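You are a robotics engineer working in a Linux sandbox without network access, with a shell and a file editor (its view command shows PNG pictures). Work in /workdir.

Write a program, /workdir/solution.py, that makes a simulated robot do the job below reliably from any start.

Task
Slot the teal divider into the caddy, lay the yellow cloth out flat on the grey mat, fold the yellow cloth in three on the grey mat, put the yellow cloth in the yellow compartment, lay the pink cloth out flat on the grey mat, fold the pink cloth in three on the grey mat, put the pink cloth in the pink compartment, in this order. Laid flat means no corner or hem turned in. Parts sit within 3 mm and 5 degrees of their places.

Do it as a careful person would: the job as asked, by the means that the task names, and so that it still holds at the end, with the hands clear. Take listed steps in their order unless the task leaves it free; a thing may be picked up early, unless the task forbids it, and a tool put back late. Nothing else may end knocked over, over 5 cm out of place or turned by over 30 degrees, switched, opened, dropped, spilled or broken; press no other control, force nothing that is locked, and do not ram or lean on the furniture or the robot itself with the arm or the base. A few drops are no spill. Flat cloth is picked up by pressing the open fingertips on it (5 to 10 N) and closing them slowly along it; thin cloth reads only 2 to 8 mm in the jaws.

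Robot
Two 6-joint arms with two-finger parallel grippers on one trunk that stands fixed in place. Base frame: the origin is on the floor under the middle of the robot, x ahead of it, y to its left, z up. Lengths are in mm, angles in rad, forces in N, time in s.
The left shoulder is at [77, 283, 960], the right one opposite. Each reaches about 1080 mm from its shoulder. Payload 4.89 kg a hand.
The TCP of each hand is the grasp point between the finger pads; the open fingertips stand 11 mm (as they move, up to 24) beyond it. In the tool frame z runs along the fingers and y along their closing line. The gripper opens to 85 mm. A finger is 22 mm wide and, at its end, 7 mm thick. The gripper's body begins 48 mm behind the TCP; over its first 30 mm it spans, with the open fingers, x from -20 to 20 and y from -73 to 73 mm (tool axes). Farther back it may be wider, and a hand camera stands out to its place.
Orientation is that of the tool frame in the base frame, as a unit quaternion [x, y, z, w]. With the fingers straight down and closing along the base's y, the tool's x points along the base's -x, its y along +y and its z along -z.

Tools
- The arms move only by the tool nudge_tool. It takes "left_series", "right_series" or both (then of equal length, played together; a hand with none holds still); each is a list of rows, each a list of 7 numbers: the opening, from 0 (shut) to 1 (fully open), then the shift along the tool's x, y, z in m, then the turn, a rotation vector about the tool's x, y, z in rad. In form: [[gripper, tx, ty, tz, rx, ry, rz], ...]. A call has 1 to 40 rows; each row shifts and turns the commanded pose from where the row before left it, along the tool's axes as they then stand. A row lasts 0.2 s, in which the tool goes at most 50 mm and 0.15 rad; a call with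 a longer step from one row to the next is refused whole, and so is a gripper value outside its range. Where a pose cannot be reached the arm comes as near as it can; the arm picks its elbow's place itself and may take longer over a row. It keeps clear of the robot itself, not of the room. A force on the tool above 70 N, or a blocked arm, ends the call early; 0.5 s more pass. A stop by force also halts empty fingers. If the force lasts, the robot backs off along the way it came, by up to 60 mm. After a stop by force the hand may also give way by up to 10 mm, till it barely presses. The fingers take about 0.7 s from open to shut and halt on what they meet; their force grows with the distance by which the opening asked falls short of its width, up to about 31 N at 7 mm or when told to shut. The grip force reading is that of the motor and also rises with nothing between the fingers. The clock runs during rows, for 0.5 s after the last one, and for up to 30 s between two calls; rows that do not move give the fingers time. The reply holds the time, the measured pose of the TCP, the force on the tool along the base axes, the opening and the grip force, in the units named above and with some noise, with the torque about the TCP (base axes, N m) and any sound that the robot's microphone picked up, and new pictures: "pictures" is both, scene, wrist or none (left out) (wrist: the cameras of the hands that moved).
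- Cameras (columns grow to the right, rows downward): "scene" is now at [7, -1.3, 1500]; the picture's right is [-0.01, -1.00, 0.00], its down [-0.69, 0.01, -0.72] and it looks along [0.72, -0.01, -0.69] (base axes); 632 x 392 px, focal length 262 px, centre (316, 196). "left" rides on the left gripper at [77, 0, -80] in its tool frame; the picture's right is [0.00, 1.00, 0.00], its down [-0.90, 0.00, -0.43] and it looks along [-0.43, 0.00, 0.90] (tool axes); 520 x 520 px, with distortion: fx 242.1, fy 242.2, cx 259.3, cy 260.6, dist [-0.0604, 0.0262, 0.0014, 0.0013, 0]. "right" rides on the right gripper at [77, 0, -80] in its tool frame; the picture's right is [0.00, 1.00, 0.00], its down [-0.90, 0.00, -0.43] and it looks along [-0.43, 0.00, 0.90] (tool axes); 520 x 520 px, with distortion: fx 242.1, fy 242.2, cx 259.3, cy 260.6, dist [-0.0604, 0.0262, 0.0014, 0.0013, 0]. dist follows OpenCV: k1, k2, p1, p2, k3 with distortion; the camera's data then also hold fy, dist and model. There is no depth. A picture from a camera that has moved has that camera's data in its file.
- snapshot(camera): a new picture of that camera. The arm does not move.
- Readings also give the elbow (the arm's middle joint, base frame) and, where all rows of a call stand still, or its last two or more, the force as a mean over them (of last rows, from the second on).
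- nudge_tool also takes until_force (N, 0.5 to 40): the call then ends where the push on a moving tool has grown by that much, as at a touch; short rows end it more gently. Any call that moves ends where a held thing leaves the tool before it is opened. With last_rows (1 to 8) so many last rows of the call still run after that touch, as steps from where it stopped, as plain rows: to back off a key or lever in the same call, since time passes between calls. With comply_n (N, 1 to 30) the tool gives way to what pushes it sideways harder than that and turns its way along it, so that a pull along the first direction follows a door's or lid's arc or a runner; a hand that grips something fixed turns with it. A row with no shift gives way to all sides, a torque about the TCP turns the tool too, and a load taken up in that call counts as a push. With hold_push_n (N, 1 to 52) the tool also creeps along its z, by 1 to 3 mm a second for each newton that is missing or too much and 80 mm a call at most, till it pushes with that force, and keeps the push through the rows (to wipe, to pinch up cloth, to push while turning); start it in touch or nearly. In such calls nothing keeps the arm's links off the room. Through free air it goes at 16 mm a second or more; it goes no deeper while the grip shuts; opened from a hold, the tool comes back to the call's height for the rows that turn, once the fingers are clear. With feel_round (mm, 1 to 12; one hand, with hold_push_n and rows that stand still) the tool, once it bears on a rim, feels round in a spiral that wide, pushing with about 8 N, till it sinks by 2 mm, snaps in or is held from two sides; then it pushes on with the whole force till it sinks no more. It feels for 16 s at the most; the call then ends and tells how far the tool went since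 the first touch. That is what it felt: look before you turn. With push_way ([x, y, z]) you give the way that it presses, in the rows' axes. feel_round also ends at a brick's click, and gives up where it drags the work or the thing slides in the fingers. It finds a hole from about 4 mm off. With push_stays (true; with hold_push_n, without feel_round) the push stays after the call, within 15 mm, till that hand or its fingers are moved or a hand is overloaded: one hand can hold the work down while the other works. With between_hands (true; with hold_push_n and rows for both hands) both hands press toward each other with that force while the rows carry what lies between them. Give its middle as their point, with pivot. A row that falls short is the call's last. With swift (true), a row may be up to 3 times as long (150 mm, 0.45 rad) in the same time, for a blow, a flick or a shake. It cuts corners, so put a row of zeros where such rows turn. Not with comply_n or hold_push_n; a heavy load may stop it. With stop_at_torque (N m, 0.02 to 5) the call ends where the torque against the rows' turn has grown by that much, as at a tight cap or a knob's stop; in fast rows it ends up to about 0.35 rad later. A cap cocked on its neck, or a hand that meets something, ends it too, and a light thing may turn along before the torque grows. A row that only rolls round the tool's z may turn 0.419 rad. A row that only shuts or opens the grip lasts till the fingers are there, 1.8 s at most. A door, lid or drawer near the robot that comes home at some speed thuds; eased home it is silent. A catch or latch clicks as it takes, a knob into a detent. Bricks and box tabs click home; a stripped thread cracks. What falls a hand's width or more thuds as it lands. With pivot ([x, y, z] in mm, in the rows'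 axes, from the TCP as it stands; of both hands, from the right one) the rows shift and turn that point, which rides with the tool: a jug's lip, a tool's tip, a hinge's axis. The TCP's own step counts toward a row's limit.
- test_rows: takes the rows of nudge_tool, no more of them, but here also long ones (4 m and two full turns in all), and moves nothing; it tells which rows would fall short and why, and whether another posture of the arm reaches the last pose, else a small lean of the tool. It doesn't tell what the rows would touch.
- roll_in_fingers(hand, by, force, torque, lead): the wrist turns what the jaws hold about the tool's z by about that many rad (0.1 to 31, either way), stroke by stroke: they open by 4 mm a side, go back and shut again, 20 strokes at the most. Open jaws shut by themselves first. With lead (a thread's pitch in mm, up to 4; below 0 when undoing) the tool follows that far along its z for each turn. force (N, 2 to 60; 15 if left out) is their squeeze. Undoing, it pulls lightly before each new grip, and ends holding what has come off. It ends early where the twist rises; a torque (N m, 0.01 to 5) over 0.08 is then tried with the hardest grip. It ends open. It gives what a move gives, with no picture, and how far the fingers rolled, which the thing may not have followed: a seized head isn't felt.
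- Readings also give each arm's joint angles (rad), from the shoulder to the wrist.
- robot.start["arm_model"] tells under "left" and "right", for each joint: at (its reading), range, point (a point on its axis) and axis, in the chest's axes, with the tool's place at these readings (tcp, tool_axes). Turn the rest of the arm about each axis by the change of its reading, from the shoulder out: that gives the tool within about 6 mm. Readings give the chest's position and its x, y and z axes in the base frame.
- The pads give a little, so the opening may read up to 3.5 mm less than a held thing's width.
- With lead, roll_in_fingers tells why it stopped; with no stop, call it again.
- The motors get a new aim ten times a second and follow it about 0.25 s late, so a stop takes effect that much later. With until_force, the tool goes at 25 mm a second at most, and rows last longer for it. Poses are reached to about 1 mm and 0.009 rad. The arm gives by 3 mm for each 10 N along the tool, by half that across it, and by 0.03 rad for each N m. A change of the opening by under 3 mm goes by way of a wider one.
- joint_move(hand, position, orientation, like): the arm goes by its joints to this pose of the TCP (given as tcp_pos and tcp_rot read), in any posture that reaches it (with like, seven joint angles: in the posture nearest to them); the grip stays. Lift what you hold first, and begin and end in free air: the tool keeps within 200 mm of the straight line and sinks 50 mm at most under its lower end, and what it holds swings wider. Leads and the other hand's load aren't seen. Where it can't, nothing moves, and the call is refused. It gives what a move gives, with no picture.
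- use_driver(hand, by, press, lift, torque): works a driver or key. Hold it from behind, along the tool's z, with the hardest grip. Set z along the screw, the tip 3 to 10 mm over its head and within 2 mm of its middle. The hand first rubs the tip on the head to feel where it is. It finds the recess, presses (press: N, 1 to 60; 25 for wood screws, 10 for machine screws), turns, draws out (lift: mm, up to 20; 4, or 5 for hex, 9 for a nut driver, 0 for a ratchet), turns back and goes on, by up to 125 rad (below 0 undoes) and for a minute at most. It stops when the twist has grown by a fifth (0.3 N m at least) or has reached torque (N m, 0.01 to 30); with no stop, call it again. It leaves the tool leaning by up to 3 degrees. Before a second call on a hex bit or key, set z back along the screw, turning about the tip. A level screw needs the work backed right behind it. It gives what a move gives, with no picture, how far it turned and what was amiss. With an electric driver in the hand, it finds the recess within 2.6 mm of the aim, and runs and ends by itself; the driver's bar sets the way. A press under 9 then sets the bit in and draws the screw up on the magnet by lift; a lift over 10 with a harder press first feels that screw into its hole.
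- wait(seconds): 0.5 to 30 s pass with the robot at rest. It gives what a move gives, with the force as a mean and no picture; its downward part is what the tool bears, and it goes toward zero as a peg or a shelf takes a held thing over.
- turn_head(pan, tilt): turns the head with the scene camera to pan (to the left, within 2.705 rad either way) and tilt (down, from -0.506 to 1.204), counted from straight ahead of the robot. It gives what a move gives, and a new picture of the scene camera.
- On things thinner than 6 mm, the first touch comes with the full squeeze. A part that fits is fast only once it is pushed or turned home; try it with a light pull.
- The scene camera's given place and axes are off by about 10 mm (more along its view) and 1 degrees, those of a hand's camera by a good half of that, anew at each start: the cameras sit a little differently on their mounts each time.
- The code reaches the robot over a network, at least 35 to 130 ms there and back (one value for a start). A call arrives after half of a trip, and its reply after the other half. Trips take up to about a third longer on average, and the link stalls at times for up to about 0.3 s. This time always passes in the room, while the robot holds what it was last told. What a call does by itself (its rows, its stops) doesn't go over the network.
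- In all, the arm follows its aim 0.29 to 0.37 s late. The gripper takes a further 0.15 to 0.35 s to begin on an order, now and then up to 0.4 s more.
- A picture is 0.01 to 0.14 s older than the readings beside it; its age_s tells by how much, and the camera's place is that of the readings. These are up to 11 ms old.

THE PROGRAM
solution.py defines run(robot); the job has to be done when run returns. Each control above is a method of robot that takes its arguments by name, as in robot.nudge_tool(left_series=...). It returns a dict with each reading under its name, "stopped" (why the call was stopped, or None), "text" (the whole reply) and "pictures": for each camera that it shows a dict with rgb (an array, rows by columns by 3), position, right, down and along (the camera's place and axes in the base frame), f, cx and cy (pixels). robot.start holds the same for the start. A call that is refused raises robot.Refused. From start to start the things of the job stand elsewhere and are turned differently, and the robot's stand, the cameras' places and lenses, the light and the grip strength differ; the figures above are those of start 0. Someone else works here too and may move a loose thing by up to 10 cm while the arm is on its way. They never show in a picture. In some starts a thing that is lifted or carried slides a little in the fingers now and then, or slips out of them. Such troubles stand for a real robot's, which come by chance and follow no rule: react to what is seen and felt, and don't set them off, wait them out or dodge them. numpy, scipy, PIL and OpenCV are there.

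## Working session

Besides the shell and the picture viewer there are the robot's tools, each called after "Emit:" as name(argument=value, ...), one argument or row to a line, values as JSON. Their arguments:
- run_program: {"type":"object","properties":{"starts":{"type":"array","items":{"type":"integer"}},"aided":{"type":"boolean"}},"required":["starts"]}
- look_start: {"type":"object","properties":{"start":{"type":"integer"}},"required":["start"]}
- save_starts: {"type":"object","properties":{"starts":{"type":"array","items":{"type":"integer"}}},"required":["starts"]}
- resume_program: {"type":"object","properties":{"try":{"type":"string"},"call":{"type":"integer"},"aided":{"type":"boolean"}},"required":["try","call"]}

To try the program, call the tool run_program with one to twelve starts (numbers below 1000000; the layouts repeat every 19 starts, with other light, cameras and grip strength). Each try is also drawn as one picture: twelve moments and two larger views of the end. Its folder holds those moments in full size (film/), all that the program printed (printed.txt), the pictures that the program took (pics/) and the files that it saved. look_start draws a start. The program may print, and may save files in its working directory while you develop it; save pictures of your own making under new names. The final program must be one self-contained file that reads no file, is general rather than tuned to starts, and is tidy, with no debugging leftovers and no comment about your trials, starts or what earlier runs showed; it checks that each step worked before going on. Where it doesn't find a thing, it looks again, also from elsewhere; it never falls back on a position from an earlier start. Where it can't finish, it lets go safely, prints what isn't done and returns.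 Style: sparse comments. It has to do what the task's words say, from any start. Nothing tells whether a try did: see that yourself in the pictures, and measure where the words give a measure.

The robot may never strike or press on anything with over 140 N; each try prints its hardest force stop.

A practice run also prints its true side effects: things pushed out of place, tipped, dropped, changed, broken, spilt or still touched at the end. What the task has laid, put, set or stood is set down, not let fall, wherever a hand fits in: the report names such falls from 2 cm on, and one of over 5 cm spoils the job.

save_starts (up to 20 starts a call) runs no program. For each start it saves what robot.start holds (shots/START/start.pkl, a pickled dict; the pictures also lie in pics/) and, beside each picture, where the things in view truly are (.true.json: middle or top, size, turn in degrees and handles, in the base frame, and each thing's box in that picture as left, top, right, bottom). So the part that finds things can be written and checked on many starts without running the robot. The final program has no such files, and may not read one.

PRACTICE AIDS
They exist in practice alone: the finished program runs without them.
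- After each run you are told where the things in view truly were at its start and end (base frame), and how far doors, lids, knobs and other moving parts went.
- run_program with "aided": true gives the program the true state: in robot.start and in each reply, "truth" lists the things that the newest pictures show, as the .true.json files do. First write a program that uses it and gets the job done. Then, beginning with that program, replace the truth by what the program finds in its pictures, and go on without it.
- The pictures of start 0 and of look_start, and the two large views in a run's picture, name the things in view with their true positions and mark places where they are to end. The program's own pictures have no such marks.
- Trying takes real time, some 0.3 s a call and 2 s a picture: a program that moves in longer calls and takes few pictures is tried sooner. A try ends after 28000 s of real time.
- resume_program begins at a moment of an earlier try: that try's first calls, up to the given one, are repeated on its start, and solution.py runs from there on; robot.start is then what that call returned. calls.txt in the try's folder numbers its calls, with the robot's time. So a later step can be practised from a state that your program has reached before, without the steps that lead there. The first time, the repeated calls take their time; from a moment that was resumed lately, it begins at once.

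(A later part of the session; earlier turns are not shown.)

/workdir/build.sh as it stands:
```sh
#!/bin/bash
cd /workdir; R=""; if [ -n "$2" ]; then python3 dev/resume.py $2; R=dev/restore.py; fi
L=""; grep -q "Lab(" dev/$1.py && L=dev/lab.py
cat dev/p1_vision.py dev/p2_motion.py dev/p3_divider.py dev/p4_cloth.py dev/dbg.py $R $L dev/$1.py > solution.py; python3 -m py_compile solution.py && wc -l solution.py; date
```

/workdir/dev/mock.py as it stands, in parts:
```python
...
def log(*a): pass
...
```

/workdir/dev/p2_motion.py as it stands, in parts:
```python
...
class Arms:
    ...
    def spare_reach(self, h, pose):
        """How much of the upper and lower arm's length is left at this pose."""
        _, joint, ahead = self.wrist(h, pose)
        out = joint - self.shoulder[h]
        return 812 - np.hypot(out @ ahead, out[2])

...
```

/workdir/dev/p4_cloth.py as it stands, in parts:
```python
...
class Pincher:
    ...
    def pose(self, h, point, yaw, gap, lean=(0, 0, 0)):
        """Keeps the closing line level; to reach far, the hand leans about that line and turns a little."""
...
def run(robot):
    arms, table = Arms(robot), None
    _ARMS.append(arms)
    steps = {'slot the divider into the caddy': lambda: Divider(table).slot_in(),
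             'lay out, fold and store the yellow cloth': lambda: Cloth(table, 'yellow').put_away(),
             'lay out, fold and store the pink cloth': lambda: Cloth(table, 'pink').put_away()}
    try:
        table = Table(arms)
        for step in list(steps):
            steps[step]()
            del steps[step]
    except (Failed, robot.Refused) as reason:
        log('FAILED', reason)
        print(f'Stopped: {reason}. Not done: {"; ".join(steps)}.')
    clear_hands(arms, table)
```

```bash
cd /workdir; cat > dev/final.py <<'EOF'
# builds the tidy solution.py from the dev parts, leaving out the logging statements
import ast
src = ''.join(open(f'/workdir/dev/{p}.py').read() for p in ('p1_vision', 'p2_motion', 'p3_divider', 'p4_cloth'))
def is_dbg(s):
    if isinstance(s, ast.Expr) and isinstance(s.value, ast.Call):
        return ast.unparse(s.value.func) in ('log', 'show', 'curtain', 'picture', '_ARMS.append')
    return isinstance(s, ast.If) and not s.orelse and all(map(is_dbg, s.body))
drop = set()
for n in ast.walk(ast.parse(src)):
    if isinstance(n, ast.stmt) and is_dbg(n):
        drop |= set(range(n.lineno, n.end_lineno + 1))
out = ''.join(l for i, l in enumerate(src.splitlines(True), 1) if i not in drop)
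compile(out, 'solution.py', 'exec')
open('/workdir/solution.py', 'w').write(out)
print(len(out.splitlines()), 'lines; longest', max(map(len, out.splitlines())))
EOF
python3 dev/final.py; python3 -m pyflakes solution.py 2>&1 | head; grep -n "log(\|truth\|_ARMS\|picture(\|curtain\|open(" solution.py; grep -n "#" solution.py; ls runs | tail -20; ls runs/040_start2 2>/dev/null | head -30
```

```text
1581 lines; longest 144
python3.13: No module named pyflakes
116:    return np.log(r / g), np.log(b / g), rgb.max(-1)
1521:        return cv2.blur(np.log(rgb.mean(-1) + 0.02), (3, 3))
51:# ---------------------------------------------------------------- pictures
409:# ---------------------------------------------------------------- motion
478:        self.holding = {h: None for h in HANDS}  # the least width at which a hand still holds its load
536:            if self.spare_reach(h, pose) >= 8 or np.linalg.norm(pose.lean) > 60:  # more would bring the wrist down on the table
626:# ---------------------------------------------------------------- the table
743:# ---------------------------------------------------------------- the divider
746:    REST_HEIGHT = 26.5  # of the standing board's middle over the mat
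747:    RIM = 35.0  # of the caddy over its floor
748:    END = 122  # from the board's middle to a grasp at its end
753:        self.hold = None  # the board's middle and turn in the tool's frame
754:        self.bias = None  # of the left camera along the slot
1037:# ---------------------------------------------------------------- the cloths
1041:    HELD = 0.8  # least opening that counts as cloth in the jaws
1115:                wads = {h: ways[h] for h in todo if arms.width(h) > thickest}  # jaws kept apart don't hold every layer
1158:    HEM = 12.0  # of cloth left outside a pinch at an edge
1265:                askew = abs(yaw - bearing(a + b))  # of the edge to the robot, as the arms must not cross
1555:# ---------------------------------------------------------------- the job
037_start162
037_start173
037_start188
037_start192
038_start135
038_start173
039_start135
039_start154
039_start173
039_start192
039_start2
039_start21
039_start40
039_start59
040_start135
040_start154
040_start192
040_start2
040_start21
040_start40
calls.txt
film
film.png
log.txt
pics
printed.txt
solution.py
top01_yellow.png
top02_yellow.png
top03_yellow.png
top04_yellow.png
top05_yellow.png
top06_yellow.png
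top07_yellow.png
top08_yellow.png
top09_curtain.png
top10_yellow.png
top11_yellow.png
top12_yellow.png
top13_yellow.png
top14_yellow.png
top15_yellow.png
```

```bash
cd /workdir; d=$(ls -d runs/037_start* | head -1); echo $d; ls $d | head -50; ls $d/pics | head -20; ls $d/pics | wc -l; head -30 $d/calls.txt; cat $d/printed.txt; ls $d/film; du -sh runs; df -h . | tail -1
```

```text
runs/037_start114
calls.txt
film
film.png
log.txt
pics
printed.txt
solution.py
top01_yellow.png
top02_yellow.png
top03_yellow.png
top04_yellow.png
top05_yellow.png
top06_yellow.png
top07_yellow.png
top08_yellow.png
top09_yellow.png
top10_yellow.png
top11_curtain.png
top12_caddy.png
top13_pink.png
top14_pink.png
top15_pink.png
top16_pink.png
top17_pink.png
top18_curtain.png
top19_caddy.png
000_left.json
000_left.png
000_right.json
000_right.png
000_scene.json
000_scene.png
002_scene.json
002_scene.png
003_scene.json
003_scene.png
005_left.json
005_left.png
008_left.json
008_left.png
010_left.json
010_left.png
013_left.json
013_left.png
017_right.json
017_right.png
142
1 1.8 s nudge_tool
2 2.9 s turn_head
3 3.0 s snapshot
4 6.6 s nudge_tool
5 6.6 s snapshot
6 9.5 s nudge_tool
7 9.6 s snapshot
8 12.6 s nudge_tool
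9 12.7 s snapshot
10 15.6 s nudge_tool
11 15.7 s snapshot
12 19.5 s nudge_tool
13 23.4 s nudge_tool
14 23.4 s snapshot
15 26.4 s nudge_tool
16 26.4 s snapshot
17 30.3 s nudge_tool
18 30.4 s snapshot
19 33.3 s nudge_tool
20 33.4 s snapshot
21 35.2 s turn_head
22 35.3 s snapshot
23 38.6 s nudge_tool
24 39.6 s turn_head
25 39.8 s snapshot
26 42.6 s nudge_tool
27 42.7 s snapshot
28 44.9 s nudge_tool
29 45.1 s snapshot
30 48.7 s nudge_tool
00_0s.png
01_30s.png
02_50s.png
03_80s.png
04_130s.png
05_174s.png
06_249s.png
07_349s.png
08_461s.png
09_514s.png
10_601s.png
11_654s.png
4.1G	runs
/dev/vda        252G  6.5G   75G   8% /
```

```bash
cd /workdir; python3 - <<'EOF'
p='dev/p4_cloth.py'; s=open(p).read()
s=s.replace("""    except (Failed, robot.Refused) as reason:
        log('FAILED', reason)
""","""    except Exception as reason:  # whatever the cause, the hands have to let go and clear
        log('FAILED', repr(reason))
""")
open(p,'w').write(s)
p='dev/p2_motion.py'; s=open(p).read()
s=s.replace("""            if self.spare_reach(h, pose) >= 8 or np.linalg.norm(pose.lean) > 60:  # more would bring the wrist down on the table
""","""            if self.spare_reach(h, pose) >= 8 or np.linalg.norm(pose.lean) > 60:  # the wrist has to clear the table
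""")
open(p,'w').write(s)
EOF
./build.sh e0 && python3 dev/mock.py 0 2 4 12 15 17; python3 dev/final.py; tail -32 solution.py; md5sum solution.py
```

```text
1712 solution.py
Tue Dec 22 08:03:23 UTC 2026
0 lay: clr 43 reach 8 wx 128 | store: clr 77 reach 3 wx 123 | lay: clr 60 reach 0 wx 152 | relay: clr 145 reach 4 wx 147 | side-90,1: clr 41 reach 9 wx 128 | side90,1: clr 79 reach 8 wx 128 | fold: clr 141 reach 10 wx 157 | store: clr 77 reach 6 wx 148 | back: clr 77 reach 11 wx 117 | one: clr 79 reach 16 wx 47 | lump: clr 315 reach 11 wx 47 | rem: clr 77 reach 9 wx 142 |
2 lay: clr 55 reach -13 wx 128 | store: clr 77 reach -9 wx 123 | lay: clr 68 reach -2 wx 161 | relay: clr 145 reach -18 wx 161 | side-90,-1: clr 66 reach 2 wx 161 | side-90,1: clr 60 reach -15 wx 128 | side90,1: clr 59 reach -13 wx 128 | fold: clr 141 reach 9 wx 184 | store: clr 77 reach 8 wx 166 | back: clr 77 reach 9 wx 117 | one: clr 79 reach 10 wx 18 | lump: clr 224 reach 10 wx 37 | rem: clr 77 reach 8 wx 142 |
4 lay: clr 54 reach 81 wx 128 | store: clr 63 reach 15 wx 123 | lay: clr 55 reach 17 wx 205 | relay: clr 145 reach 36 wx 205 | side-90,1: clr 88 reach 12 wx 128 | side90,1: clr 80 reach 105 wx 128 | fold: clr 141 reach 10 wx 283 | store: clr 77 reach 6 wx 273 | back: clr 77 reach 50 wx 117 | one: clr 79 reach 11 wx 127 | lump: clr 244 reach 11 wx 127 | rem: clr 77 reach 125 wx 142 |
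12 lay: clr 31('w2', 'w2', 66, 128) reach 9 wx 128 | store: clr 59 reach 45 wx 122 | lay: clr 54 reach -27 wx 193 | relay: clr 145 reach 10 wx 191 | side-90,1: clr 62 reach 20 wx 128 | side90,1: clr 66 reach 9 wx 128 | fold: clr 141 reach 8 wx 219 | store: clr 77 reach 9 wx 200 | back: clr 77 reach 42 wx 117 | one: clr 79 reach 9 wx 116 | lump: clr 367 reach 9 wx 116 | rem: clr 77 reach 36 wx 142 |
15 lay: clr 47 reach 9 wx 128 | store: clr 59 reach 88 wx 123 | lay: clr 53 reach 1 wx 205 | relay: clr 145 reach 11 wx 205 | side-90,1: clr 63 reach 58 wx 128 | side90,1: clr 116 reach 11 wx 128 | fold: clr 141 reach 10 wx 260 | store: clr 74 reach 10 wx 242 | back: clr 77 reach 85 wx 117 | one: clr 79 reach 9 wx 150 | lump: clr 360 reach 9 wx 150 | rem: clr 77 reach 81 wx 142 |
17 lay: clr 45 reach 9 wx 128 | store: clr 73 reach 11 wx 123 | lay: clr 67 reach -1 wx 151 | relay: clr 145 reach 4 wx 147 | side-90,1: clr 60 reach 8 wx 128 | side90,1: clr 49 reach 8 wx 128 | fold: clr 141 reach 8 wx 157 | store: clr 77 reach 7 wx 148 | back: clr 77 reach 18 wx 117 | one: clr 79 reach 9 wx 67 | lump: clr 360 reach 9 wx 68 | rem: clr 77 reach 9 wx 142 |
1581 lines; longest 144
            except Slipped:
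                self.recover()
        raise Failed(f'the {self.name} cloth could not be folded and put away')


# ---------------------------------------------------------------- the job

def clear_hands(arms, table):
    """Sets down on the mat whatever is still held, and parks the hands."""
    held = [h for h in HANDS if arms.holding[h] is not None]
    if held:
        arms.holding.update({h: -np.inf for h in held})
        arms.rise(held, table.mat.z + 160)
        arms.park(*set(HANDS) - set(held))
        arms.travel(**{h: Pose(table.mat.point(0, 100 * SIDE[h], 160), 0, -40 * SIDE[h] * table.mat.v) for h in held})
        arms.set_down({h: arms.aim[h].moved(-140 * UP) for h in held})
    arms.park(*HANDS)


def run(robot):
    arms, table = Arms(robot), None
    steps = {'slot the divider into the caddy': lambda: Divider(table).slot_in(),
             'lay out, fold and store the yellow cloth': lambda: Cloth(table, 'yellow').put_away(),
             'lay out, fold and store the pink cloth': lambda: Cloth(table, 'pink').put_away()}
    try:
        table = Table(arms)
        for step in list(steps):
            steps[step]()
            del steps[step]
    except Exception as reason:  # whatever the cause, the hands have to let go and clear
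        print(f'Stopped: {reason}. Not done: {"; ".join(steps)}.')
    clear_hands(arms, table)
378dd2edf1a64c25482393c6aadb77c6  solution.py
```

Emit:
run_program(
  starts=[1007,1008,1009,1010,1011,1012,1013,1014,1019,1021,1022,1024],
  aided=false,
)

```text
start 1007: the program ran to its end; ended at 463 s after 232 calls; force stops 0; side effects: none; picture: runs/041_start1007/film.png
truly, at the start (base frame, mm): caddy divider middle [1021.0, -112.0, 768.0], turned -69.0 degrees; yellow cloth middle [703.0, 300.0, 756.0]; grey mat top [760.0, -25.0, 742.0], turned -90.0 degrees; yellow compartment top [765.0, -285.0, 745.0], turned -90.0 degrees; pink cloth middle [877.0, 318.0, 757.0]; pink compartment top [765.0, -415.0, 745.0], turned -90.0 degrees; wash tub middle [792.0, 311.0, 757.0], turned -85.0 degrees; cloth caddy middle [765.0, -350.0, 760.0], turned -90.0 degrees; tin middle [715.0, 470.0, 749.0], turned -78.0 degrees; ring cutter middle [815.0, 470.0, 750.0], turned -90.0 degrees
truly, at the end (base frame, mm): caddy divider middle [768.0, -351.0, 767.0], turned 0.0 degrees; yellow cloth middle [770.0, -284.0, 752.0]; grey mat top [760.0, -25.0, 742.0], turned -90.0 degrees; yellow compartment top [768.0, -286.0, 745.0], turned -90.0 degrees; pink cloth middle [768.0, -410.0, 749.0]; pink compartment top [768.0, -416.0, 745.0], turned -90.0 degrees; tin middle [715.0, 470.0, 749.0], turned -78.0 degrees; pink box right front ear middle [689.0, 568.0, 741.0], turned to -0.0 degrees (shut 90.0, open 0.0); pink box inner wall middle [633.0, 680.0, 741.0], turned to -0.0 degrees (shut 90.0, open 0.0); cloth caddy middle [768.0, -351.0, 760.0], turned -90.0 degrees; pink box wall top middle [661.0, 680.0, 741.0], turned to -0.0 degrees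 (shut 90.0, open 0.0); pink box front wall middle [690.0, 680.0, 741.0], turned to -0.0 degrees (shut 90.0, open 0.0); ring cutter middle [815.0, 470.0, 750.0], turned -90.0 degrees
truly, parts that move: pink box right front ear turns from 90 (shut) to 0 (open) degrees: -0 at the start, -0 to -0 on the way, -0 at the end; pink box inner wall turns from 90 (shut) to 0 (open) degrees: -0 at the start, -0 to -0 on the way, -0 at the end; pink box wall top turns from 90 (shut) to 0 (open) degrees: -0 at the start, -0 to -0 on the way, -0 at the end; pink box front wall turns from 90 (shut) to 0 (open) degrees: -0 at the start, -0 to -0 on the way, -0 at the end; pink box right side turns from 90 (shut) to 0 (open) degrees: 0 at the start, 0 to 0 on the way, 0 at the end; pink box right back ear turns from 90 (shut) to 0 (open) degrees: 0 at the start, 0 to 0 on the way, 0 at the end; pink box right lid wing turns from 90 (shut) to 0 (open) degrees: 0 at the start, 0 to 0 on the way, 0 at the end; pink box back wall turns from 90 (shut) to 0 (open) degrees: -0 at the start, -0 to -0 on the way, -0 at the end

start 1008: the program ran to its end; ended at 738 s after 377 calls; force stops 0; side effects: none; picture: runs/041_start1008/film.png
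truly, at the start (base frame, mm): caddy divider middle [904.0, -158.0, 768.0], turned -101.0 degrees; yellow cloth middle [596.0, 238.0, 756.0]; grey mat top [660.0, -75.0, 742.0], turned -90.0 degrees; yellow compartment top [665.0, -335.0, 745.0], turned -90.0 degrees; pink cloth middle [769.0, 218.0, 757.0]; pink compartment top [665.0, -465.0, 745.0], turned -90.0 degrees; wash tub middle [685.0, 230.0, 757.0], turned -97.0 degrees; ring cutter middle [715.0, 420.0, 750.0], turned -90.0 degrees; tin middle [615.0, 420.0, 749.0], turned -78.0 degrees; cloth caddy middle [665.0, -400.0, 760.0], turned -90.0 degrees; pink box right side middle [691.0, 518.0, 741.0], turned to 0.0 degrees (shut 90.0, open 0.0); pink box right back ear middle [793.0, 518.0, 741.0], turned to 0.0 degrees (shut 90.0, open 0.0); pink box right front ear middle [589.0, 518.0, 741.0], turned to -0.0 degrees (shut 90.0, open 0.0); pink box right lid wing middle [893.0, 529.0, 741.0], turned to 0.0 degrees (shut 90.0, open 0.0)
truly, at the end (base frame, mm): caddy divider middle [667.0, -402.0, 767.0], turned 0.0 degrees; yellow cloth middle [666.0, -335.0, 753.0]; grey mat top [660.0, -75.0, 742.0], turned -90.0 degrees; yellow compartment top [667.0, -337.0, 745.0], turned -90.0 degrees; pink cloth middle [665.0, -470.0, 749.0]; pink compartment top [666.0, -467.0, 745.0], turned -90.0 degrees; tin middle [615.0, 420.0, 749.0], turned -78.0 degrees; pink box right front ear middle [589.0, 518.0, 741.0], turned to -0.0 degrees (shut 90.0, open 0.0); cloth caddy middle [667.0, -402.0, 760.0], turned -90.0 degrees; pink box inner wall middle [533.0, 630.0, 741.0], turned to -0.0 degrees (shut 90.0, open 0.0); pink box wall top middle [561.0, 630.0, 741.0], turned to -0.0 degrees (shut 90.0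, open 0.0); pink box front wall middle [590.0, 630.0, 741.0], turned to -0.0 degrees (shut 90.0, open 0.0); ring cutter middle [715.0, 420.0, 750.0], turned -90.0 degrees; pink box right side middle [691.0, 518.0, 741.0], turned to 0.0 degrees (shut 90.0, open 0.0); pink box middle [691.0, 630.0, 741.0], turned -90.0 degrees; wash tub middle [685.0, 229.0, 757.0], turned -97.0 degrees
truly, parts that move: pink box right side turns from 90 (shut) to 0 (open) degrees: 0 at the start, 0 to 0 on the way, 0 at the end; pink box right back ear turns from 90 (shut) to 0 (open) degrees: 0 at the start, 0 to 0 on the way, 0 at the end; pink box right front ear turns from 90 (shut) to 0 (open) degrees: -0 at the start, -0 to -0 on the way, -0 at the end; pink box right lid wing turns from 90 (shut) to 0 (open) degrees: 0 at the start, 0 to 0 on the way, 0 at the end; pink box inner wall turns from 90 (shut) to 0 (open) degrees: -0 at the start, -0 to -0 on the way, -0 at the end; pink box wall top turns from 90 (shut) to 0 (open) degrees: -0 at the start, -0 to -0 on the way, -0 at the end; pink box front wall turns from 90 (shut) to 0 (open) degrees: -0 at the start, -0 to -0 on the way, -0 at the end; pink box back wall turns from 90 (shut) to 0 (open) degrees: -0 at the start, -0 to -0 on the way, -0 at the end

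start 1009: the program ran to its end; ended at 607 s after 321 calls; force stops 0; side effects: none; picture: runs/041_start1009/film.png
truly, at the start (base frame, mm): caddy divider middle [1006.0, -160.0, 768.0], turned -91.0 degrees; yellow cloth middle [709.0, 200.0, 756.0]; grey mat top [760.0, -125.0, 742.0], turned -90.0 degrees; yellow compartment top [765.0, -385.0, 745.0], turned -90.0 degrees; pink cloth middle [883.0, 183.0, 757.0]; pink compartment top [765.0, -515.0, 745.0], turned -90.0 degrees; cloth caddy middle [765.0, -450.0, 760.0], turned -90.0 degrees; wash tub middle [798.0, 193.0, 757.0], turned -96.0 degrees; tin middle [715.0, 370.0, 749.0], turned -78.0 degrees; divider rest middle [1006.0, -160.0, 749.0], turned -91.0 degrees; ring cutter middle [815.0, 370.0, 750.0], turned -90.0 degrees; pink box right front ear middle [689.0, 468.0, 741.0], turned to -0.0 degrees (shut 90.0, open 0.0)
truly, at the end (base frame, mm): caddy divider middle [767.0, -452.0, 767.0], turned 0.0 degrees; yellow cloth middle [765.0, -387.0, 752.0]; grey mat top [760.0, -125.0, 742.0], turned -90.0 degrees; yellow compartment top [767.0, -388.0, 745.0], turned -90.0 degrees; pink cloth middle [770.0, -522.0, 750.0]; pink compartment top [766.0, -518.0, 745.0], turned -90.0 degrees; pink box inner wall middle [633.0, 580.0, 741.0], turned to -0.0 degrees (shut 90.0, open 0.0); pink box right front ear middle [689.0, 468.0, 741.0], turned to -0.0 degrees (shut 90.0, open 0.0); pink box wall top middle [661.0, 580.0, 741.0], turned to -0.0 degrees (shut 90.0, open 0.0); tin middle [715.0, 370.0, 749.0], turned -78.0 degrees; pink box front wall middle [690.0, 580.0, 741.0], turned to -0.0 degrees (shut 90.0, open 0.0); cloth caddy middle [766.0, -453.0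, 760.0], turned -90.0 degrees; pink box right side middle [791.0, 468.0, 741.0], turned to 0.0 degrees (shut 90.0, open 0.0); pink box left front ear middle [689.0, 691.0, 741.0], turned to -0.0 degrees (shut 90.0, open 0.0)
truly, parts that move: pink box right front ear turns from 90 (shut) to 0 (open) degrees: -0 at the start, -0 to -0 on the way, -0 at the end; pink box inner wall turns from 90 (shut) to 0 (open) degrees: -0 at the start, -0 to -0 on the way, -0 at the end; pink box wall top turns from 90 (shut) to 0 (open) degrees: -0 at the start, -0 to -0 on the way, -0 at the end; pink box front wall turns from 90 (shut) to 0 (open) degrees: -0 at the start, -0 to -0 on the way, -0 at the end; pink box right side turns from 90 (shut) to 0 (open) degrees: 0 at the start, 0 to 0 on the way, 0 at the end; pink box left front ear turns from 90 (shut) to 0 (open) degrees: -0 at the start, -0 to -0 on the way, -0 at the end; pink box right back ear turns from 90 (shut) to 0 (open) degrees: 0 at the start, 0 to 0 on the way, 0 at the end; pink box right lid wing turns from 90 (shut) to 0 (open) degrees: 0 at the start, 0 to 0 on the way, 0 at the end

start 1010: the program ran to its end; ended at 503 s after 250 calls; force stops 0; side effects: none; picture: runs/041_start1010/film.png
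truly, at the start (base frame, mm): caddy divider middle [925.0, 15.0, 768.0], turned -93.0 degrees; yellow cloth middle [708.0, 301.0, 756.0]; grey mat top [710.0, 25.0, 742.0], turned -90.0 degrees; yellow compartment top [715.0, -235.0, 745.0], turned -90.0 degrees; pink cloth middle [883.0, 308.0, 757.0]; pink compartment top [715.0, -365.0, 745.0], turned -90.0 degrees; cloth caddy middle [715.0, -300.0, 760.0], turned -90.0 degrees; wash tub middle [797.0, 307.0, 757.0], turned -89.0 degrees; tin middle [665.0, 520.0, 749.0], turned -78.0 degrees; ring cutter middle [765.0, 520.0, 750.0], turned -90.0 degrees; pink box right front ear middle [639.0, 618.0, 741.0], turned to -0.0 degrees (shut 90.0, open 0.0); pink box right side middle [741.0, 618.0, 741.0], turned to 0.0 degrees (shut 90.0, open 0.0)
truly, at the end (base frame, mm): caddy divider middle [718.0, -300.0, 767.0], turned 0.0 degrees; yellow cloth middle [717.0, -230.0, 751.0]; grey mat top [710.0, 25.0, 742.0], turned -90.0 degrees; yellow compartment top [719.0, -235.0, 745.0], turned -90.0 degrees; pink cloth middle [723.0, -366.0, 750.0]; pink compartment top [719.0, -365.0, 745.0], turned -90.0 degrees; tin middle [665.0, 520.0, 749.0], turned -78.0 degrees; pink box right front ear middle [639.0, 618.0, 741.0], turned to -0.0 degrees (shut 90.0, open 0.0); cloth caddy middle [719.0, -300.0, 760.0], turned -90.0 degrees; ring cutter middle [765.0, 520.0, 750.0], turned -90.0 degrees; folded teal t-shirt middle [646.0, -706.0, 770.0], turned -89.0 degrees; pink box inner wall middle [583.0, 730.0, 741.0], turned to -0.0 degrees (shut 90.0, open 0.0); folded teal t-shirt middle [643.0, -715.0, 750.0], turned -91.0 degrees; pink box right side middle [741.0, 618.0, 741.0], turned to 0.0 degrees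 (shut 90.0, open 0.0); pink box wall top middle [611.0, 730.0, 741.0], turned to -0.0 degrees (shut 90.0, open 0.0)
truly, parts that move: pink box right front ear turns from 90 (shut) to 0 (open) degrees: -0 at the start, -0 to -0 on the way, -0 at the end; pink box right side turns from 90 (shut) to 0 (open) degrees: 0 at the start, 0 to 0 on the way, 0 at the end; pink box inner wall turns from 90 (shut) to 0 (open) degrees: -0 at the start, -0 to -0 on the way, -0 at the end; pink box wall top turns from 90 (shut) to 0 (open) degrees: -0 at the start, -0 to -0 on the way, -0 at the end; pink box front wall turns from 90 (shut) to 0 (open) degrees: -0 at the start, -0 to -0 on the way, -0 at the end; pink box right back ear turns from 90 (shut) to 0 (open) degrees: 0 at the start, 0 to 0 on the way, 0 at the end; pink box right lid wing turns from 90 (shut) to 0 (open) degrees: 0 at the start, 0 to 0 on the way, 0 at the end; pink box back wall turns from 90 (shut) to 0 (open) degrees: -0 at the start, -0 to -0 on the way, -0 at the end

start 1011: the program ran to its end; ended at 875 s after 437 calls; force stops 0; side effects: none; picture: runs/041_start1011/film.png
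truly, at the start (base frame, mm): caddy divider middle [845.0, -176.0, 768.0], turned -98.0 degrees; yellow cloth middle [555.0, 252.0, 756.0]; grey mat top [610.0, -75.0, 742.0], turned -90.0 degrees; yellow compartment top [615.0, -335.0, 745.0], turned -90.0 degrees; pink cloth middle [729.0, 261.0, 757.0]; pink compartment top [615.0, -465.0, 745.0], turned -90.0 degrees; wash tub middle [644.0, 258.0, 757.0], turned -88.0 degrees; ring cutter middle [665.0, 420.0, 750.0], turned -90.0 degrees; cloth caddy middle [615.0, -400.0, 760.0], turned -90.0 degrees; tin middle [565.0, 420.0, 749.0], turned -78.0 degrees; pink box right back ear middle [743.0, 518.0, 741.0], turned to 0.0 degrees (shut 90.0, open 0.0); pink box right side middle [641.0, 518.0, 741.0], turned to 0.0 degrees (shut 90.0, open 0.0); pink box right lid wing middle [843.0, 529.0, 741.0], turned to 0.0 degrees (shut 90.0, open 0.0); divider rest middle [845.0, -176.0, 749.0], turned -98.0 degrees; pink box right front ear middle [539.0, 518.0, 741.0], turned to -0.0 degrees (shut 90.0, open 0.0); pink box back wall middle [743.0, 630.0, 741.0], turned to -0.0 degrees (shut 90.0, open 0.0)
truly, at the end (base frame, mm): caddy divider middle [618.0, -403.0, 767.0], turned -1.0 degrees; yellow cloth middle [628.0, -328.0, 754.0]; grey mat top [610.0, -75.0, 742.0], turned -90.0 degrees; yellow compartment top [619.0, -338.0, 745.0], turned -91.0 degrees; pink cloth middle [619.0, -465.0, 751.0]; pink compartment top [617.0, -468.0, 745.0], turned -91.0 degrees; tin middle [565.0, 420.0, 749.0], turned -78.0 degrees; pink box right front ear middle [539.0, 518.0, 741.0], turned to -0.0 degrees (shut 90.0, open 0.0); cloth caddy middle [618.0, -403.0, 760.0], turned -91.0 degrees; ring cutter middle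 [665.0, 420.0, 750.0], turned -90.0 degrees; pink box right side middle [641.0, 518.0, 741.0], turned to 0.0 degrees (shut 90.0, open 0.0); pink box inner wall middle [483.0, 630.0, 741.0], turned to -0.0 degrees (shut 90.0, open 0.0); pink box wall top middle [511.0, 630.0, 741.0], turned to -0.0 degrees (shut 90.0, open 0.0); pink box front wall middle [540.0, 630.0, 741.0], turned to -0.0 degrees (shut 90.0, open 0.0); wash tub middle [644.0, 255.0, 757.0], turned -88.0 degrees; pink box middle [641.0, 630.0, 741.0], turned -90.0 degrees
truly, parts that move: pink box right back ear turns from 90 (shut) to 0 (open) degrees: 0 at the start, 0 to 0 on the way, 0 at the end; pink box right side turns from 90 (shut) to 0 (open) degrees: 0 at the start, 0 to 0 on the way, 0 at the end; pink box right lid wing turns from 90 (shut) to 0 (open) degrees: 0 at the start, 0 to 0 on the way, 0 at the end; pink box right front ear turns from 90 (shut) to 0 (open) degrees: -0 at the start, -0 to -0 on the way, -0 at the end; pink box back wall turns from 90 (shut) to 0 (open) degrees: -0 at the start, -0 to -0 on the way, -0 at the end; pink box inner wall turns from 90 (shut) to 0 (open) degrees: -0 at the start, -0 to -0 on the way, -0 at the end; pink box wall top turns from 90 (shut) to 0 (open) degrees: -0 at the start, -0 to -0 on the way, -0 at the end; pink box front wall turns from 90 (shut) to 0 (open) degrees: -0 at the start, -0 to -0 on the way, -0 at the end

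start 1012: the program ran to its end; ended at 450 s after 234 calls; force stops 0; side effects: none; picture: runs/041_start1012/film.png
truly, at the start (base frame, mm): caddy divider middle [898.0, -115.0, 768.0], turned -71.0 degrees; yellow cloth middle [608.0, 331.0, 756.0]; grey mat top [660.0, 25.0, 742.0], turned -90.0 degrees; yellow compartment top [665.0, -235.0, 745.0], turned -90.0 degrees; pink cloth middle [781.0, 349.0, 757.0]; pink compartment top [665.0, -365.0, 745.0], turned -90.0 degrees; wash tub middle [696.0, 342.0, 757.0], turned -85.0 degrees; tin middle [615.0, 520.0, 749.0], turned -78.0 degrees; cloth caddy middle [665.0, -300.0, 760.0], turned -90.0 degrees; ring cutter middle [715.0, 520.0, 750.0], turned -90.0 degrees; pink box right front ear middle [589.0, 618.0, 741.0], turned to -0.0 degrees (shut 90.0, open 0.0); pink box right side middle [691.0, 618.0, 741.0], turned to 0.0 degrees (shut 90.0, open 0.0); divider rest middle [898.0, -115.0, 749.0], turned -71.0 degrees; pink box right back ear middle [793.0, 618.0, 741.0], turned to 0.0 degrees (shut 90.0, open 0.0); pink box front wall middle [590.0, 730.0, 741.0], turned to -0.0 degrees (shut 90.0, open 0.0); pink box wall top middle [561.0, 730.0, 741.0], turned to -0.0 degrees (shut 90.0, open 0.0)
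truly, at the end (base frame, mm): caddy divider middle [669.0, -300.0, 767.0], turned 0.0 degrees; yellow cloth middle [675.0, -231.0, 752.0]; grey mat top [660.0, 25.0, 742.0], turned -90.0 degrees; yellow compartment top [670.0, -236.0, 745.0], turned -90.0 degrees; pink cloth middle [672.0, -367.0, 750.0]; pink compartment top [669.0, -366.0, 745.0], turned -90.0 degrees; tin middle [615.0, 520.0, 749.0], turned -78.0 degrees; pink box right front ear middle [589.0, 618.0, 741.0], turned to -0.0 degrees (shut 90.0, open 0.0); cloth caddy middle [669.0, -301.0, 760.0], turned -90.0 degrees; wash tub middle [696.0, 338.0, 757.0], turned -84.0 degrees; ring cutter middle [715.0, 520.0, 750.0], turned -90.0 degrees; folded teal t-shirt middle [596.0, -706.0, 770.0], turned -89.0 degrees; pink box right side middle [691.0, 618.0, 741.0], turned to 0.0 degrees (shut 90.0, open 0.0); folded teal t-shirt middle [593.0, -715.0, 750.0], turned -91.0 degrees; pink box inner wall middle [533.0, 730.0, 741.0], turned to -0.0 degrees (shut 90.0, open 0.0); pink box wall top middle [561.0, 730.0, 741.0], turned to -0.0 degrees (shut 90.0, open 0.0)
truly, parts that move: pink box right front ear turns from 90 (shut) to 0 (open) degrees: -0 at the start, -0 to -0 on the way, -0 at the end; pink box right side turns from 90 (shut) to 0 (open) degrees: 0 at the start, 0 to 0 on the way, 0 at the end; pink box right back ear turns from 90 (shut) to 0 (open) degrees: 0 at the start, 0 to 0 on the way, 0 at the end; pink box front wall turns from 90 (shut) to 0 (open) degrees: -0 at the start, -0 to -0 on the way, -0 at the end; pink box wall top turns from 90 (shut) to 0 (open) degrees: -0 at the start, -0 to -0 on the way, -0 at the end; pink box inner wall turns from 90 (shut) to 0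 (open) degrees: -0 at the start, -0 to -0 on the way, -0 at the end; pink box right lid wing turns from 90 (shut) to 0 (open) degrees: 0 at the start, 0 to 0 on the way, 0 at the end; pink box back wall turns from 90 (shut) to 0 (open) degrees: -0 at the start, -0 to -0 on the way, -0 at the end

start 1013: the program ran to its end; ended at 457 s after 232 calls; force stops 0; side effects: none; picture: runs/041_start1013/film.png
truly, at the start (base frame, mm): caddy divider middle [908.0, -57.0, 768.0], turned -78.0 degrees; yellow cloth middle [661.0, 314.0, 756.0]; grey mat top [660.0, -25.0, 742.0], turned -90.0 degrees; yellow compartment top [665.0, -285.0, 745.0], turned -90.0 degrees; pink cloth middle [831.0, 275.0, 757.0]; pink compartment top [665.0, -415.0, 745.0], turned -90.0 degrees; cloth caddy middle [665.0, -350.0, 760.0], turned -90.0 degrees; wash tub middle [748.0, 296.0, 757.0], turned -104.0 degrees; tin middle [615.0, 470.0, 749.0], turned -78.0 degrees; ring cutter middle [715.0, 470.0, 750.0], turned -90.0 degrees; pink box right side middle [691.0, 568.0, 741.0], turned to 0.0 degrees (shut 90.0, open 0.0); pink box right front ear middle [589.0, 568.0, 741.0], turned to -0.0 degrees (shut 90.0, open 0.0); pink box right back ear middle [793.0, 568.0, 741.0], turned to 0.0 degrees (shut 90.0, open 0.0); pink box right lid wing middle [893.0, 579.0, 741.0], turned to 0.0 degrees (shut 90.0, open 0.0); divider rest middle [908.0, -57.0, 749.0], turned -78.0 degrees; pink box middle [691.0, 680.0, 741.0], turned -90.0 degrees
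truly, at the end (base frame, mm): caddy divider middle [665.0, -351.0, 767.0], turned 0.0 degrees; yellow cloth middle [667.0, -286.0, 750.0]; grey mat top [660.0, -25.0, 742.0], turned -90.0 degrees; yellow compartment top [666.0, -286.0, 745.0], turned -90.0 degrees; pink cloth middle [667.0, -423.0, 752.0]; pink compartment top [665.0, -416.0, 745.0], turned -90.0 degrees; tin middle [615.0, 470.0, 749.0], turned -78.0 degrees; pink box right front ear middle [589.0, 568.0, 741.0], turned to -0.0 degrees (shut 90.0, open 0.0); cloth caddy middle [666.0, -351.0, 760.0], turned -90.0 degrees; ring cutter middle [715.0, 470.0, 750.0], turned -90.0 degrees; pink box right side middle [691.0, 568.0, 741.0], turned to 0.0 degrees (shut 90.0, open 0.0); pink box inner wall middle [533.0, 680.0, 741.0], turned to -0.0 degrees (shut 90.0, open 0.0); pink box wall top middle [561.0, 680.0, 741.0], turned to -0.0 degrees (shut 90.0, open 0.0); pink box front wall middle [590.0, 680.0, 741.0], turned to -0.0 degrees (shut 90.0, open 0.0); wash tub middle [748.0, 293.0, 757.0], turned -103.0 degrees; folded teal t-shirt middle [596.0, -756.0, 770.0], turned -89.0 degrees
truly, parts that move: pink box right side turns from 90 (shut) to 0 (open) degrees: 0 at the start, 0 to 0 on the way, 0 at the end; pink box right front ear turns from 90 (shut) to 0 (open) degrees: -0 at the start, -0 to -0 on the way, -0 at the end; pink box right back ear turns from 90 (shut) to 0 (open) degrees: 0 at the start, 0 to 0 on the way, 0 at the end; pink box right lid wing turns from 90 (shut) to 0 (open) degrees: 0 at the start, 0 to 0 on the way, 0 at the end; pink box inner wall turns from 90 (shut) to 0 (open) degrees: -0 at the start, -0 to -0 on the way, -0 at the end; pink box wall top turns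 from 90 (shut) to 0 (open) degrees: -0 at the start, -0 to -0 on the way, -0 at the end; pink box front wall turns from 90 (shut) to 0 (open) degrees: -0 at the start, -0 to -0 on the way, -0 at the end; pink box back wall turns from 90 (shut) to 0 (open) degrees: -0 at the start, -0 to -0 on the way, -0 at the end

start 1014: the program ran to its end; ended at 516 s after 249 calls; force stops 0; side effects: none; picture: runs/041_start1014/film.png
truly, at the start (base frame, mm): caddy divider middle [950.0, -119.0, 768.0], turned -103.0 degrees; yellow cloth middle [742.0, 307.0, 756.0]; grey mat top [710.0, -25.0, 742.0], turned -90.0 degrees; yellow compartment top [715.0, -285.0, 745.0], turned -90.0 degrees; pink cloth middle [907.0, 250.0, 757.0]; pink compartment top [715.0, -415.0, 745.0], turned -90.0 degrees; tin middle [665.0, 470.0, 749.0], turned -78.0 degrees; ring cutter middle [765.0, 470.0, 750.0], turned -90.0 degrees; wash tub middle [827.0, 280.0, 757.0], turned -110.0 degrees; pink box right front ear middle [639.0, 568.0, 741.0], turned to -0.0 degrees (shut 90.0, open 0.0); cloth caddy middle [715.0, -350.0, 760.0], turned -90.0 degrees; pink box right side middle [741.0, 568.0, 741.0], turned to 0.0 degrees (shut 90.0, open 0.0)
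truly, at the end (base frame, mm): caddy divider middle [717.0, -348.0, 767.0], turned 0.0 degrees; yellow cloth middle [718.0, -283.0, 751.0]; grey mat top [710.0, -25.0, 742.0], turned -90.0 degrees; yellow compartment top [716.0, -284.0, 745.0], turned -90.0 degrees; pink cloth middle [708.0, -413.0, 753.0]; pink compartment top [716.0, -414.0, 745.0], turned -90.0 degrees; tin middle [665.0, 470.0, 749.0], turned -78.0 degrees; pink box right front ear middle [639.0, 568.0, 741.0], turned to -0.0 degrees (shut 90.0, open 0.0); cloth caddy middle [716.0, -349.0, 760.0], turned -90.0 degrees; pink box inner wall middle [583.0, 680.0, 741.0], turned to -0.0 degrees (shut 90.0, open 0.0); pink box wall top middle [611.0, 680.0, 741.0], turned to -0.0 degrees (shut 90.0, open 0.0); ring cutter middle [765.0, 470.0, 750.0], turned -90.0 degrees; pink box front wall middle [640.0, 680.0, 741.0], turned to -0.0 degrees (shut 90.0, open 0.0); pink box right side middle [741.0, 568.0, 741.0], turned to 0.0 degrees (shut 90.0, open 0.0)
truly, parts that move: pink box right front ear turns from 90 (shut) to 0 (open) degrees: -0 at the start, -0 to -0 on the way, -0 at the end; pink box right side turns from 90 (shut) to 0 (open) degrees: 0 at the start, 0 to 0 on the way, 0 at the end; pink box inner wall turns from 90 (shut) to 0 (open) degrees: -0 at the start, -0 to -0 on the way, -0 at the end; pink box wall top turns from 90 (shut) to 0 (open) degrees: -0 at the start, -0 to -0 on the way, -0 at the end; pink box front wall turns from 90 (shut) to 0 (open) degrees: -0 at the start, -0 to -0 on the way, -0 at the end; pink box right back ear turns from 90 (shut) to 0 (open) degrees: 0 at the start, 0 to 0 on the way, 0 at the end; pink box right lid wing turns from 90 (shut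) to 0 (open) degrees: 0 at the start, 0 to 0 on the way, 0 at the end; pink box back wall turns from 90 (shut) to 0 (open) degrees: -0 at the start, -0 to -0 on the way, -0 at the end

start 1019: the program ran to its end; ended at 458 s after 232 calls; force stops 0; side effects: none; picture: runs/041_start1019/film.png
truly, at the start (base frame, mm): caddy divider middle [958.0, 84.0, 768.0], turned -84.0 degrees; yellow cloth middle [685.0, 377.0, 756.0]; grey mat top [710.0, 75.0, 742.0], turned -90.0 degrees; yellow compartment top [715.0, -185.0, 745.0], turned -90.0 degrees; pink cloth middle [859.0, 370.0, 757.0]; pink compartment top [715.0, -315.0, 745.0], turned -90.0 degrees; cloth caddy middle [715.0, -250.0, 760.0], turned -90.0 degrees; wash tub middle [774.0, 375.0, 757.0], turned -93.0 degrees; tin middle [665.0, 570.0, 749.0], turned -78.0 degrees; ring cutter middle [765.0, 570.0, 750.0], turned -90.0 degrees; pink box right front ear middle [639.0, 668.0, 741.0], turned to -0.0 degrees (shut 90.0, open 0.0)
truly, at the end (base frame, mm): caddy divider middle [718.0, -252.0, 767.0], turned 0.0 degrees; yellow cloth middle [717.0, -193.0, 754.0]; grey mat top [710.0, 75.0, 742.0], turned -90.0 degrees; yellow compartment top [719.0, -186.0, 745.0], turned -90.0 degrees; pink cloth middle [712.0, -310.0, 752.0]; pink compartment top [719.0, -316.0, 745.0], turned -90.0 degrees; tin middle [665.0, 570.0, 749.0], turned -78.0 degrees; folded teal t-shirt middle [646.0, -656.0, 770.0], turned -89.0 degrees; folded teal t-shirt middle [643.0, -665.0, 750.0], turned -91.0 degrees; pink box right front ear middle [639.0, 668.0, 741.0], turned to -0.0 degrees (shut 90.0, open 0.0); cloth caddy middle [719.0, -251.0, 760.0], turned -90.0 degrees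; wash tub middle [775.0, 376.0, 757.0], turned -93.0 degrees; ring cutter middle [765.0, 570.0, 750.0], turned -90.0 degrees
truly, parts that move: pink box right front ear turns from 90 (shut) to 0 (open) degrees: -0 at the start, -0 to -0 on the way, -0 at the end; pink box right side turns from 90 (shut) to 0 (open) degrees: 0 at the start, 0 to 0 on the way, 0 at the end; pink box right back ear turns from 90 (shut) to 0 (open) degrees: 0 at the start, 0 to 0 on the way, 0 at the end; pink box right lid wing turns from 90 (shut) to 0 (open) degrees: 0 at the start, 0 to 0 on the way, 0 at the end; pink box front wall turns from 90 (shut) to 0 (open) degrees: -0 at the start, -0 to -0 on the way, -0 at the end; pink box wall top turns from 90 (shut) to 0 (open) degrees: -0 at the start, -0 to -0 on the way, -0 at the end; pink box inner wall turns from 90 (shut) to 0 (open) degrees: -0 at the start, -0 to -0 on the way, -0 at the end; pink box back wall turns from 90 (shut) to 0 (open) degrees: -0 at the start, -0 to -0 on the way, -0 at the end

start 1021: the program ran to its end; ended at 716 s after 366 calls; force stops 0; side effects: none; picture: runs/041_start1021/film.png
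truly, at the start (base frame, mm): caddy divider middle [961.0, -185.0, 768.0], turned -109.0 degrees; yellow cloth middle [633.0, 209.0, 756.0]; grey mat top [710.0, -75.0, 742.0], turned -90.0 degrees; yellow compartment top [715.0, -335.0, 745.0], turned -90.0 degrees; pink cloth middle [807.0, 207.0, 757.0]; pink compartment top [715.0, -465.0, 745.0], turned -90.0 degrees; wash tub middle [722.0, 210.0, 757.0], turned -91.0 degrees; tin middle [665.0, 420.0, 749.0], turned -78.0 degrees; cloth caddy middle [715.0, -400.0, 760.0], turned -90.0 degrees; ring cutter middle [765.0, 420.0, 750.0], turned -90.0 degrees
truly, at the end (base frame, mm): caddy divider middle [716.0, -401.0, 767.0], turned -1.0 degrees; yellow cloth middle [711.0, -334.0, 751.0]; grey mat top [710.0, -75.0, 742.0], turned -90.0 degrees; yellow compartment top [716.0, -336.0, 745.0], turned -91.0 degrees; pink cloth middle [714.0, -464.0, 749.0]; pink compartment top [715.0, -466.0, 745.0], turned -91.0 degrees; tin middle [665.0, 420.0, 749.0], turned -78.0 degrees; pink box right front ear middle [639.0, 518.0, 741.0], turned to -0.0 degrees (shut 90.0, open 0.0); pink box inner wall middle [583.0, 630.0, 741.0], turned to -0.0 degrees (shut 90.0, open 0.0); cloth caddy middle [715.0, -401.0, 760.0], turned -91.0 degrees; pink box wall top middle [611.0, 630.0, 741.0], turned to -0.0 degrees (shut 90.0, open 0.0); pink box front wall middle [640.0, 630.0, 741.0], turned to -0.0 degrees (shut 90.0, open 0.0); pink box right side middle [741.0, 518.0, 741.0], turned to 0.0 degrees (shut 90.0, open 0.0); ring cutter middle [765.0, 420.0, 750.0], turned -90.0 degrees; pink box middle [741.0, 630.0, 741.0], turned -90.0 degrees
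truly, parts that move: pink box right front ear turns from 90 (shut) to 0 (open) degrees: -0 at the start, -0 to -0 on the way, -0 at the end; pink box inner wall turns from 90 (shut) to 0 (open) degrees: -0 at the start, -0 to -0 on the way, -0 at the end; pink box wall top turns from 90 (shut) to 0 (open) degrees: -0 at the start, -0 to -0 on the way, -0 at the end; pink box front wall turns from 90 (shut) to 0 (open) degrees: -0 at the start, -0 to -0 on the way, -0 at the end; pink box right side turns from 90 (shut) to 0 (open) degrees: 0 at the start, 0 to 0 on the way, 0 at the end; pink box right back ear turns from 90 (shut) to 0 (open) degrees: 0 at the start, 0 to 0 on the way, 0 at the end; pink box right lid wing turns from 90 (shut) to 0 (open) degrees: 0 at the start, 0 to 0 on the way, 0 at the end; pink box back wall turns from 90 (shut) to 0 (open) degrees: -0 at the start, -0 to -0 on the way, -0 at the end

start 1022: the program ran to its end; ended at 503 s after 241 calls; force stops 0; side effects: none; picture: runs/041_start1022/film.png
truly, at the start (base frame, mm): caddy divider middle [924.0, -5.0, 768.0], turned -90.0 degrees; yellow cloth middle [599.0, 382.0, 756.0]; grey mat top [660.0, 75.0, 742.0], turned -90.0 degrees; yellow compartment top [665.0, -185.0, 745.0], turned -90.0 degrees; pink cloth middle [774.0, 379.0, 757.0]; pink compartment top [665.0, -315.0, 745.0], turned -90.0 degrees; wash tub middle [688.0, 382.0, 757.0], turned -92.0 degrees; cloth caddy middle [665.0, -250.0, 760.0], turned -90.0 degrees; tin middle [615.0, 570.0, 749.0], turned -78.0 degrees; ring cutter middle [715.0, 570.0, 750.0], turned -90.0 degrees
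truly, at the end (base frame, mm): caddy divider middle [669.0, -248.0, 767.0], turned 0.0 degrees; yellow cloth middle [673.0, -184.0, 750.0]; grey mat top [660.0, 75.0, 742.0], turned -90.0 degrees; yellow compartment top [670.0, -183.0, 745.0], turned -90.0 degrees; pink cloth middle [673.0, -312.0, 751.0]; pink compartment top [670.0, -313.0, 745.0], turned -90.0 degrees; tin middle [615.0, 570.0, 749.0], turned -78.0 degrees; wash tub middle [688.0, 382.0, 757.0], turned -92.0 degrees; folded teal t-shirt middle [596.0, -656.0, 770.0], turned -89.0 degrees; folded teal t-shirt middle [593.0, -665.0, 750.0], turned -91.0 degrees; pink box right front ear middle [589.0, 668.0, 741.0], turned to -0.0 degrees (shut 90.0, open 0.0); ring cutter middle [715.0, 570.0, 750.0], turned -90.0 degrees; cloth caddy middle [670.0, -248.0, 760.0], turned -90.0 degrees; pink box right side middle [691.0, 668.0, 741.0], turned to 0.0 degrees (shut 90.0, open 0.0)
truly, parts that move: pink box right front ear turns from 90 (shut) to 0 (open) degrees: -0 at the start, -0 to -0 on the way, -0 at the end; pink box right side turns from 90 (shut) to 0 (open) degrees: 0 at the start, 0 to 0 on the way, 0 at the end; pink box right back ear turns from 90 (shut) to 0 (open) degrees: 0 at the start, 0 to 0 on the way, 0 at the end; pink box right lid wing turns from 90 (shut) to 0 (open) degrees: 0 at the start, 0 to 0 on the way, 0 at the end; pink box front wall turns from 90 (shut) to 0 (open) degrees: -0 at the start, -0 to -0 on the way, -0 at the end; pink box wall top turns from 90 (shut) to 0 (open) degrees: -0 at the start, -0 to -0 on the way, -0 at the end; pink box inner wall turns from 90 (shut) to 0 (open) degrees: -0 at the start, -0 to -0 on the way, -0 at the end; pink box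 back wall turns from 90 (shut) to 0 (open) degrees: -0 at the start, -0 to -0 on the way, -0 at the end

start 1024: the program ran to its end; ended at 589 s after 297 calls; force stops 0; side effects: none; picture: runs/041_start1024/film.png
truly, at the start (base frame, mm): caddy divider middle [1010.0, -75.0, 768.0], turned -112.0 degrees; yellow cloth middle [702.0, 311.0, 756.0]; grey mat top [760.0, 25.0, 742.0], turned -90.0 degrees; yellow compartment top [765.0, -235.0, 745.0], turned -90.0 degrees; pink cloth middle [876.0, 313.0, 757.0]; pink compartment top [765.0, -365.0, 745.0], turned -90.0 degrees; wash tub middle [791.0, 314.0, 757.0], turned -90.0 degrees; tin middle [715.0, 520.0, 749.0], turned -78.0 degrees; ring cutter middle [815.0, 520.0, 750.0], turned -90.0 degrees; pink box right front ear middle [689.0, 618.0, 741.0], turned to -0.0 degrees (shut 90.0, open 0.0); cloth caddy middle [765.0, -300.0, 760.0], turned -90.0 degrees
truly, at the end (base frame, mm): caddy divider middle [770.0, -301.0, 767.0], turned 0.0 degrees; yellow cloth middle [764.0, -240.0, 749.0]; grey mat top [760.0, 25.0, 742.0], turned -90.0 degrees; yellow compartment top [771.0, -236.0, 745.0], turned -90.0 degrees; pink cloth middle [763.0, -363.0, 751.0]; pink compartment top [770.0, -366.0, 745.0], turned -90.0 degrees; tin middle [715.0, 520.0, 749.0], turned -78.0 degrees; pink box right front ear middle [689.0, 618.0, 741.0], turned to -0.0 degrees (shut 90.0, open 0.0); cloth caddy middle [771.0, -301.0, 760.0], turned -90.0 degrees; folded teal t-shirt middle [696.0, -706.0, 770.0], turned -89.0 degrees; pink box inner wall middle [633.0, 730.0, 741.0], turned to -0.0 degrees (shut 90.0, open 0.0)
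truly, parts that move: pink box right front ear turns from 90 (shut) to 0 (open) degrees: -0 at the start, -0 to -0 on the way, -0 at the end; pink box inner wall turns from 90 (shut) to 0 (open) degrees: -0 at the start, -0 to -0 on the way, -0 at the end; pink box right side turns from 90 (shut) to 0 (open) degrees: 0 at the start, 0 to 0 on the way, 0 at the end; pink box right back ear turns from 90 (shut) to 0 (open) degrees: 0 at the start, 0 to 0 on the way, 0 at the end; pink box right lid wing turns from 90 (shut) to 0 (open) degrees: 0 at the start, 0 to 0 on the way, 0 at the end; pink box front wall turns from 90 (shut) to 0 (open) degrees: -0 at the start, -0 to -0 on the way, -0 at the end; pink box wall top turns from 90 (shut) to 0 (open) degrees: -0 at the start, -0 to -0 on the way, -0 at the end; pink box back wall turns from 90 (shut) to 0 (open) degrees: -0 at the start, -0 to -0 on the way, -0 at the end
```

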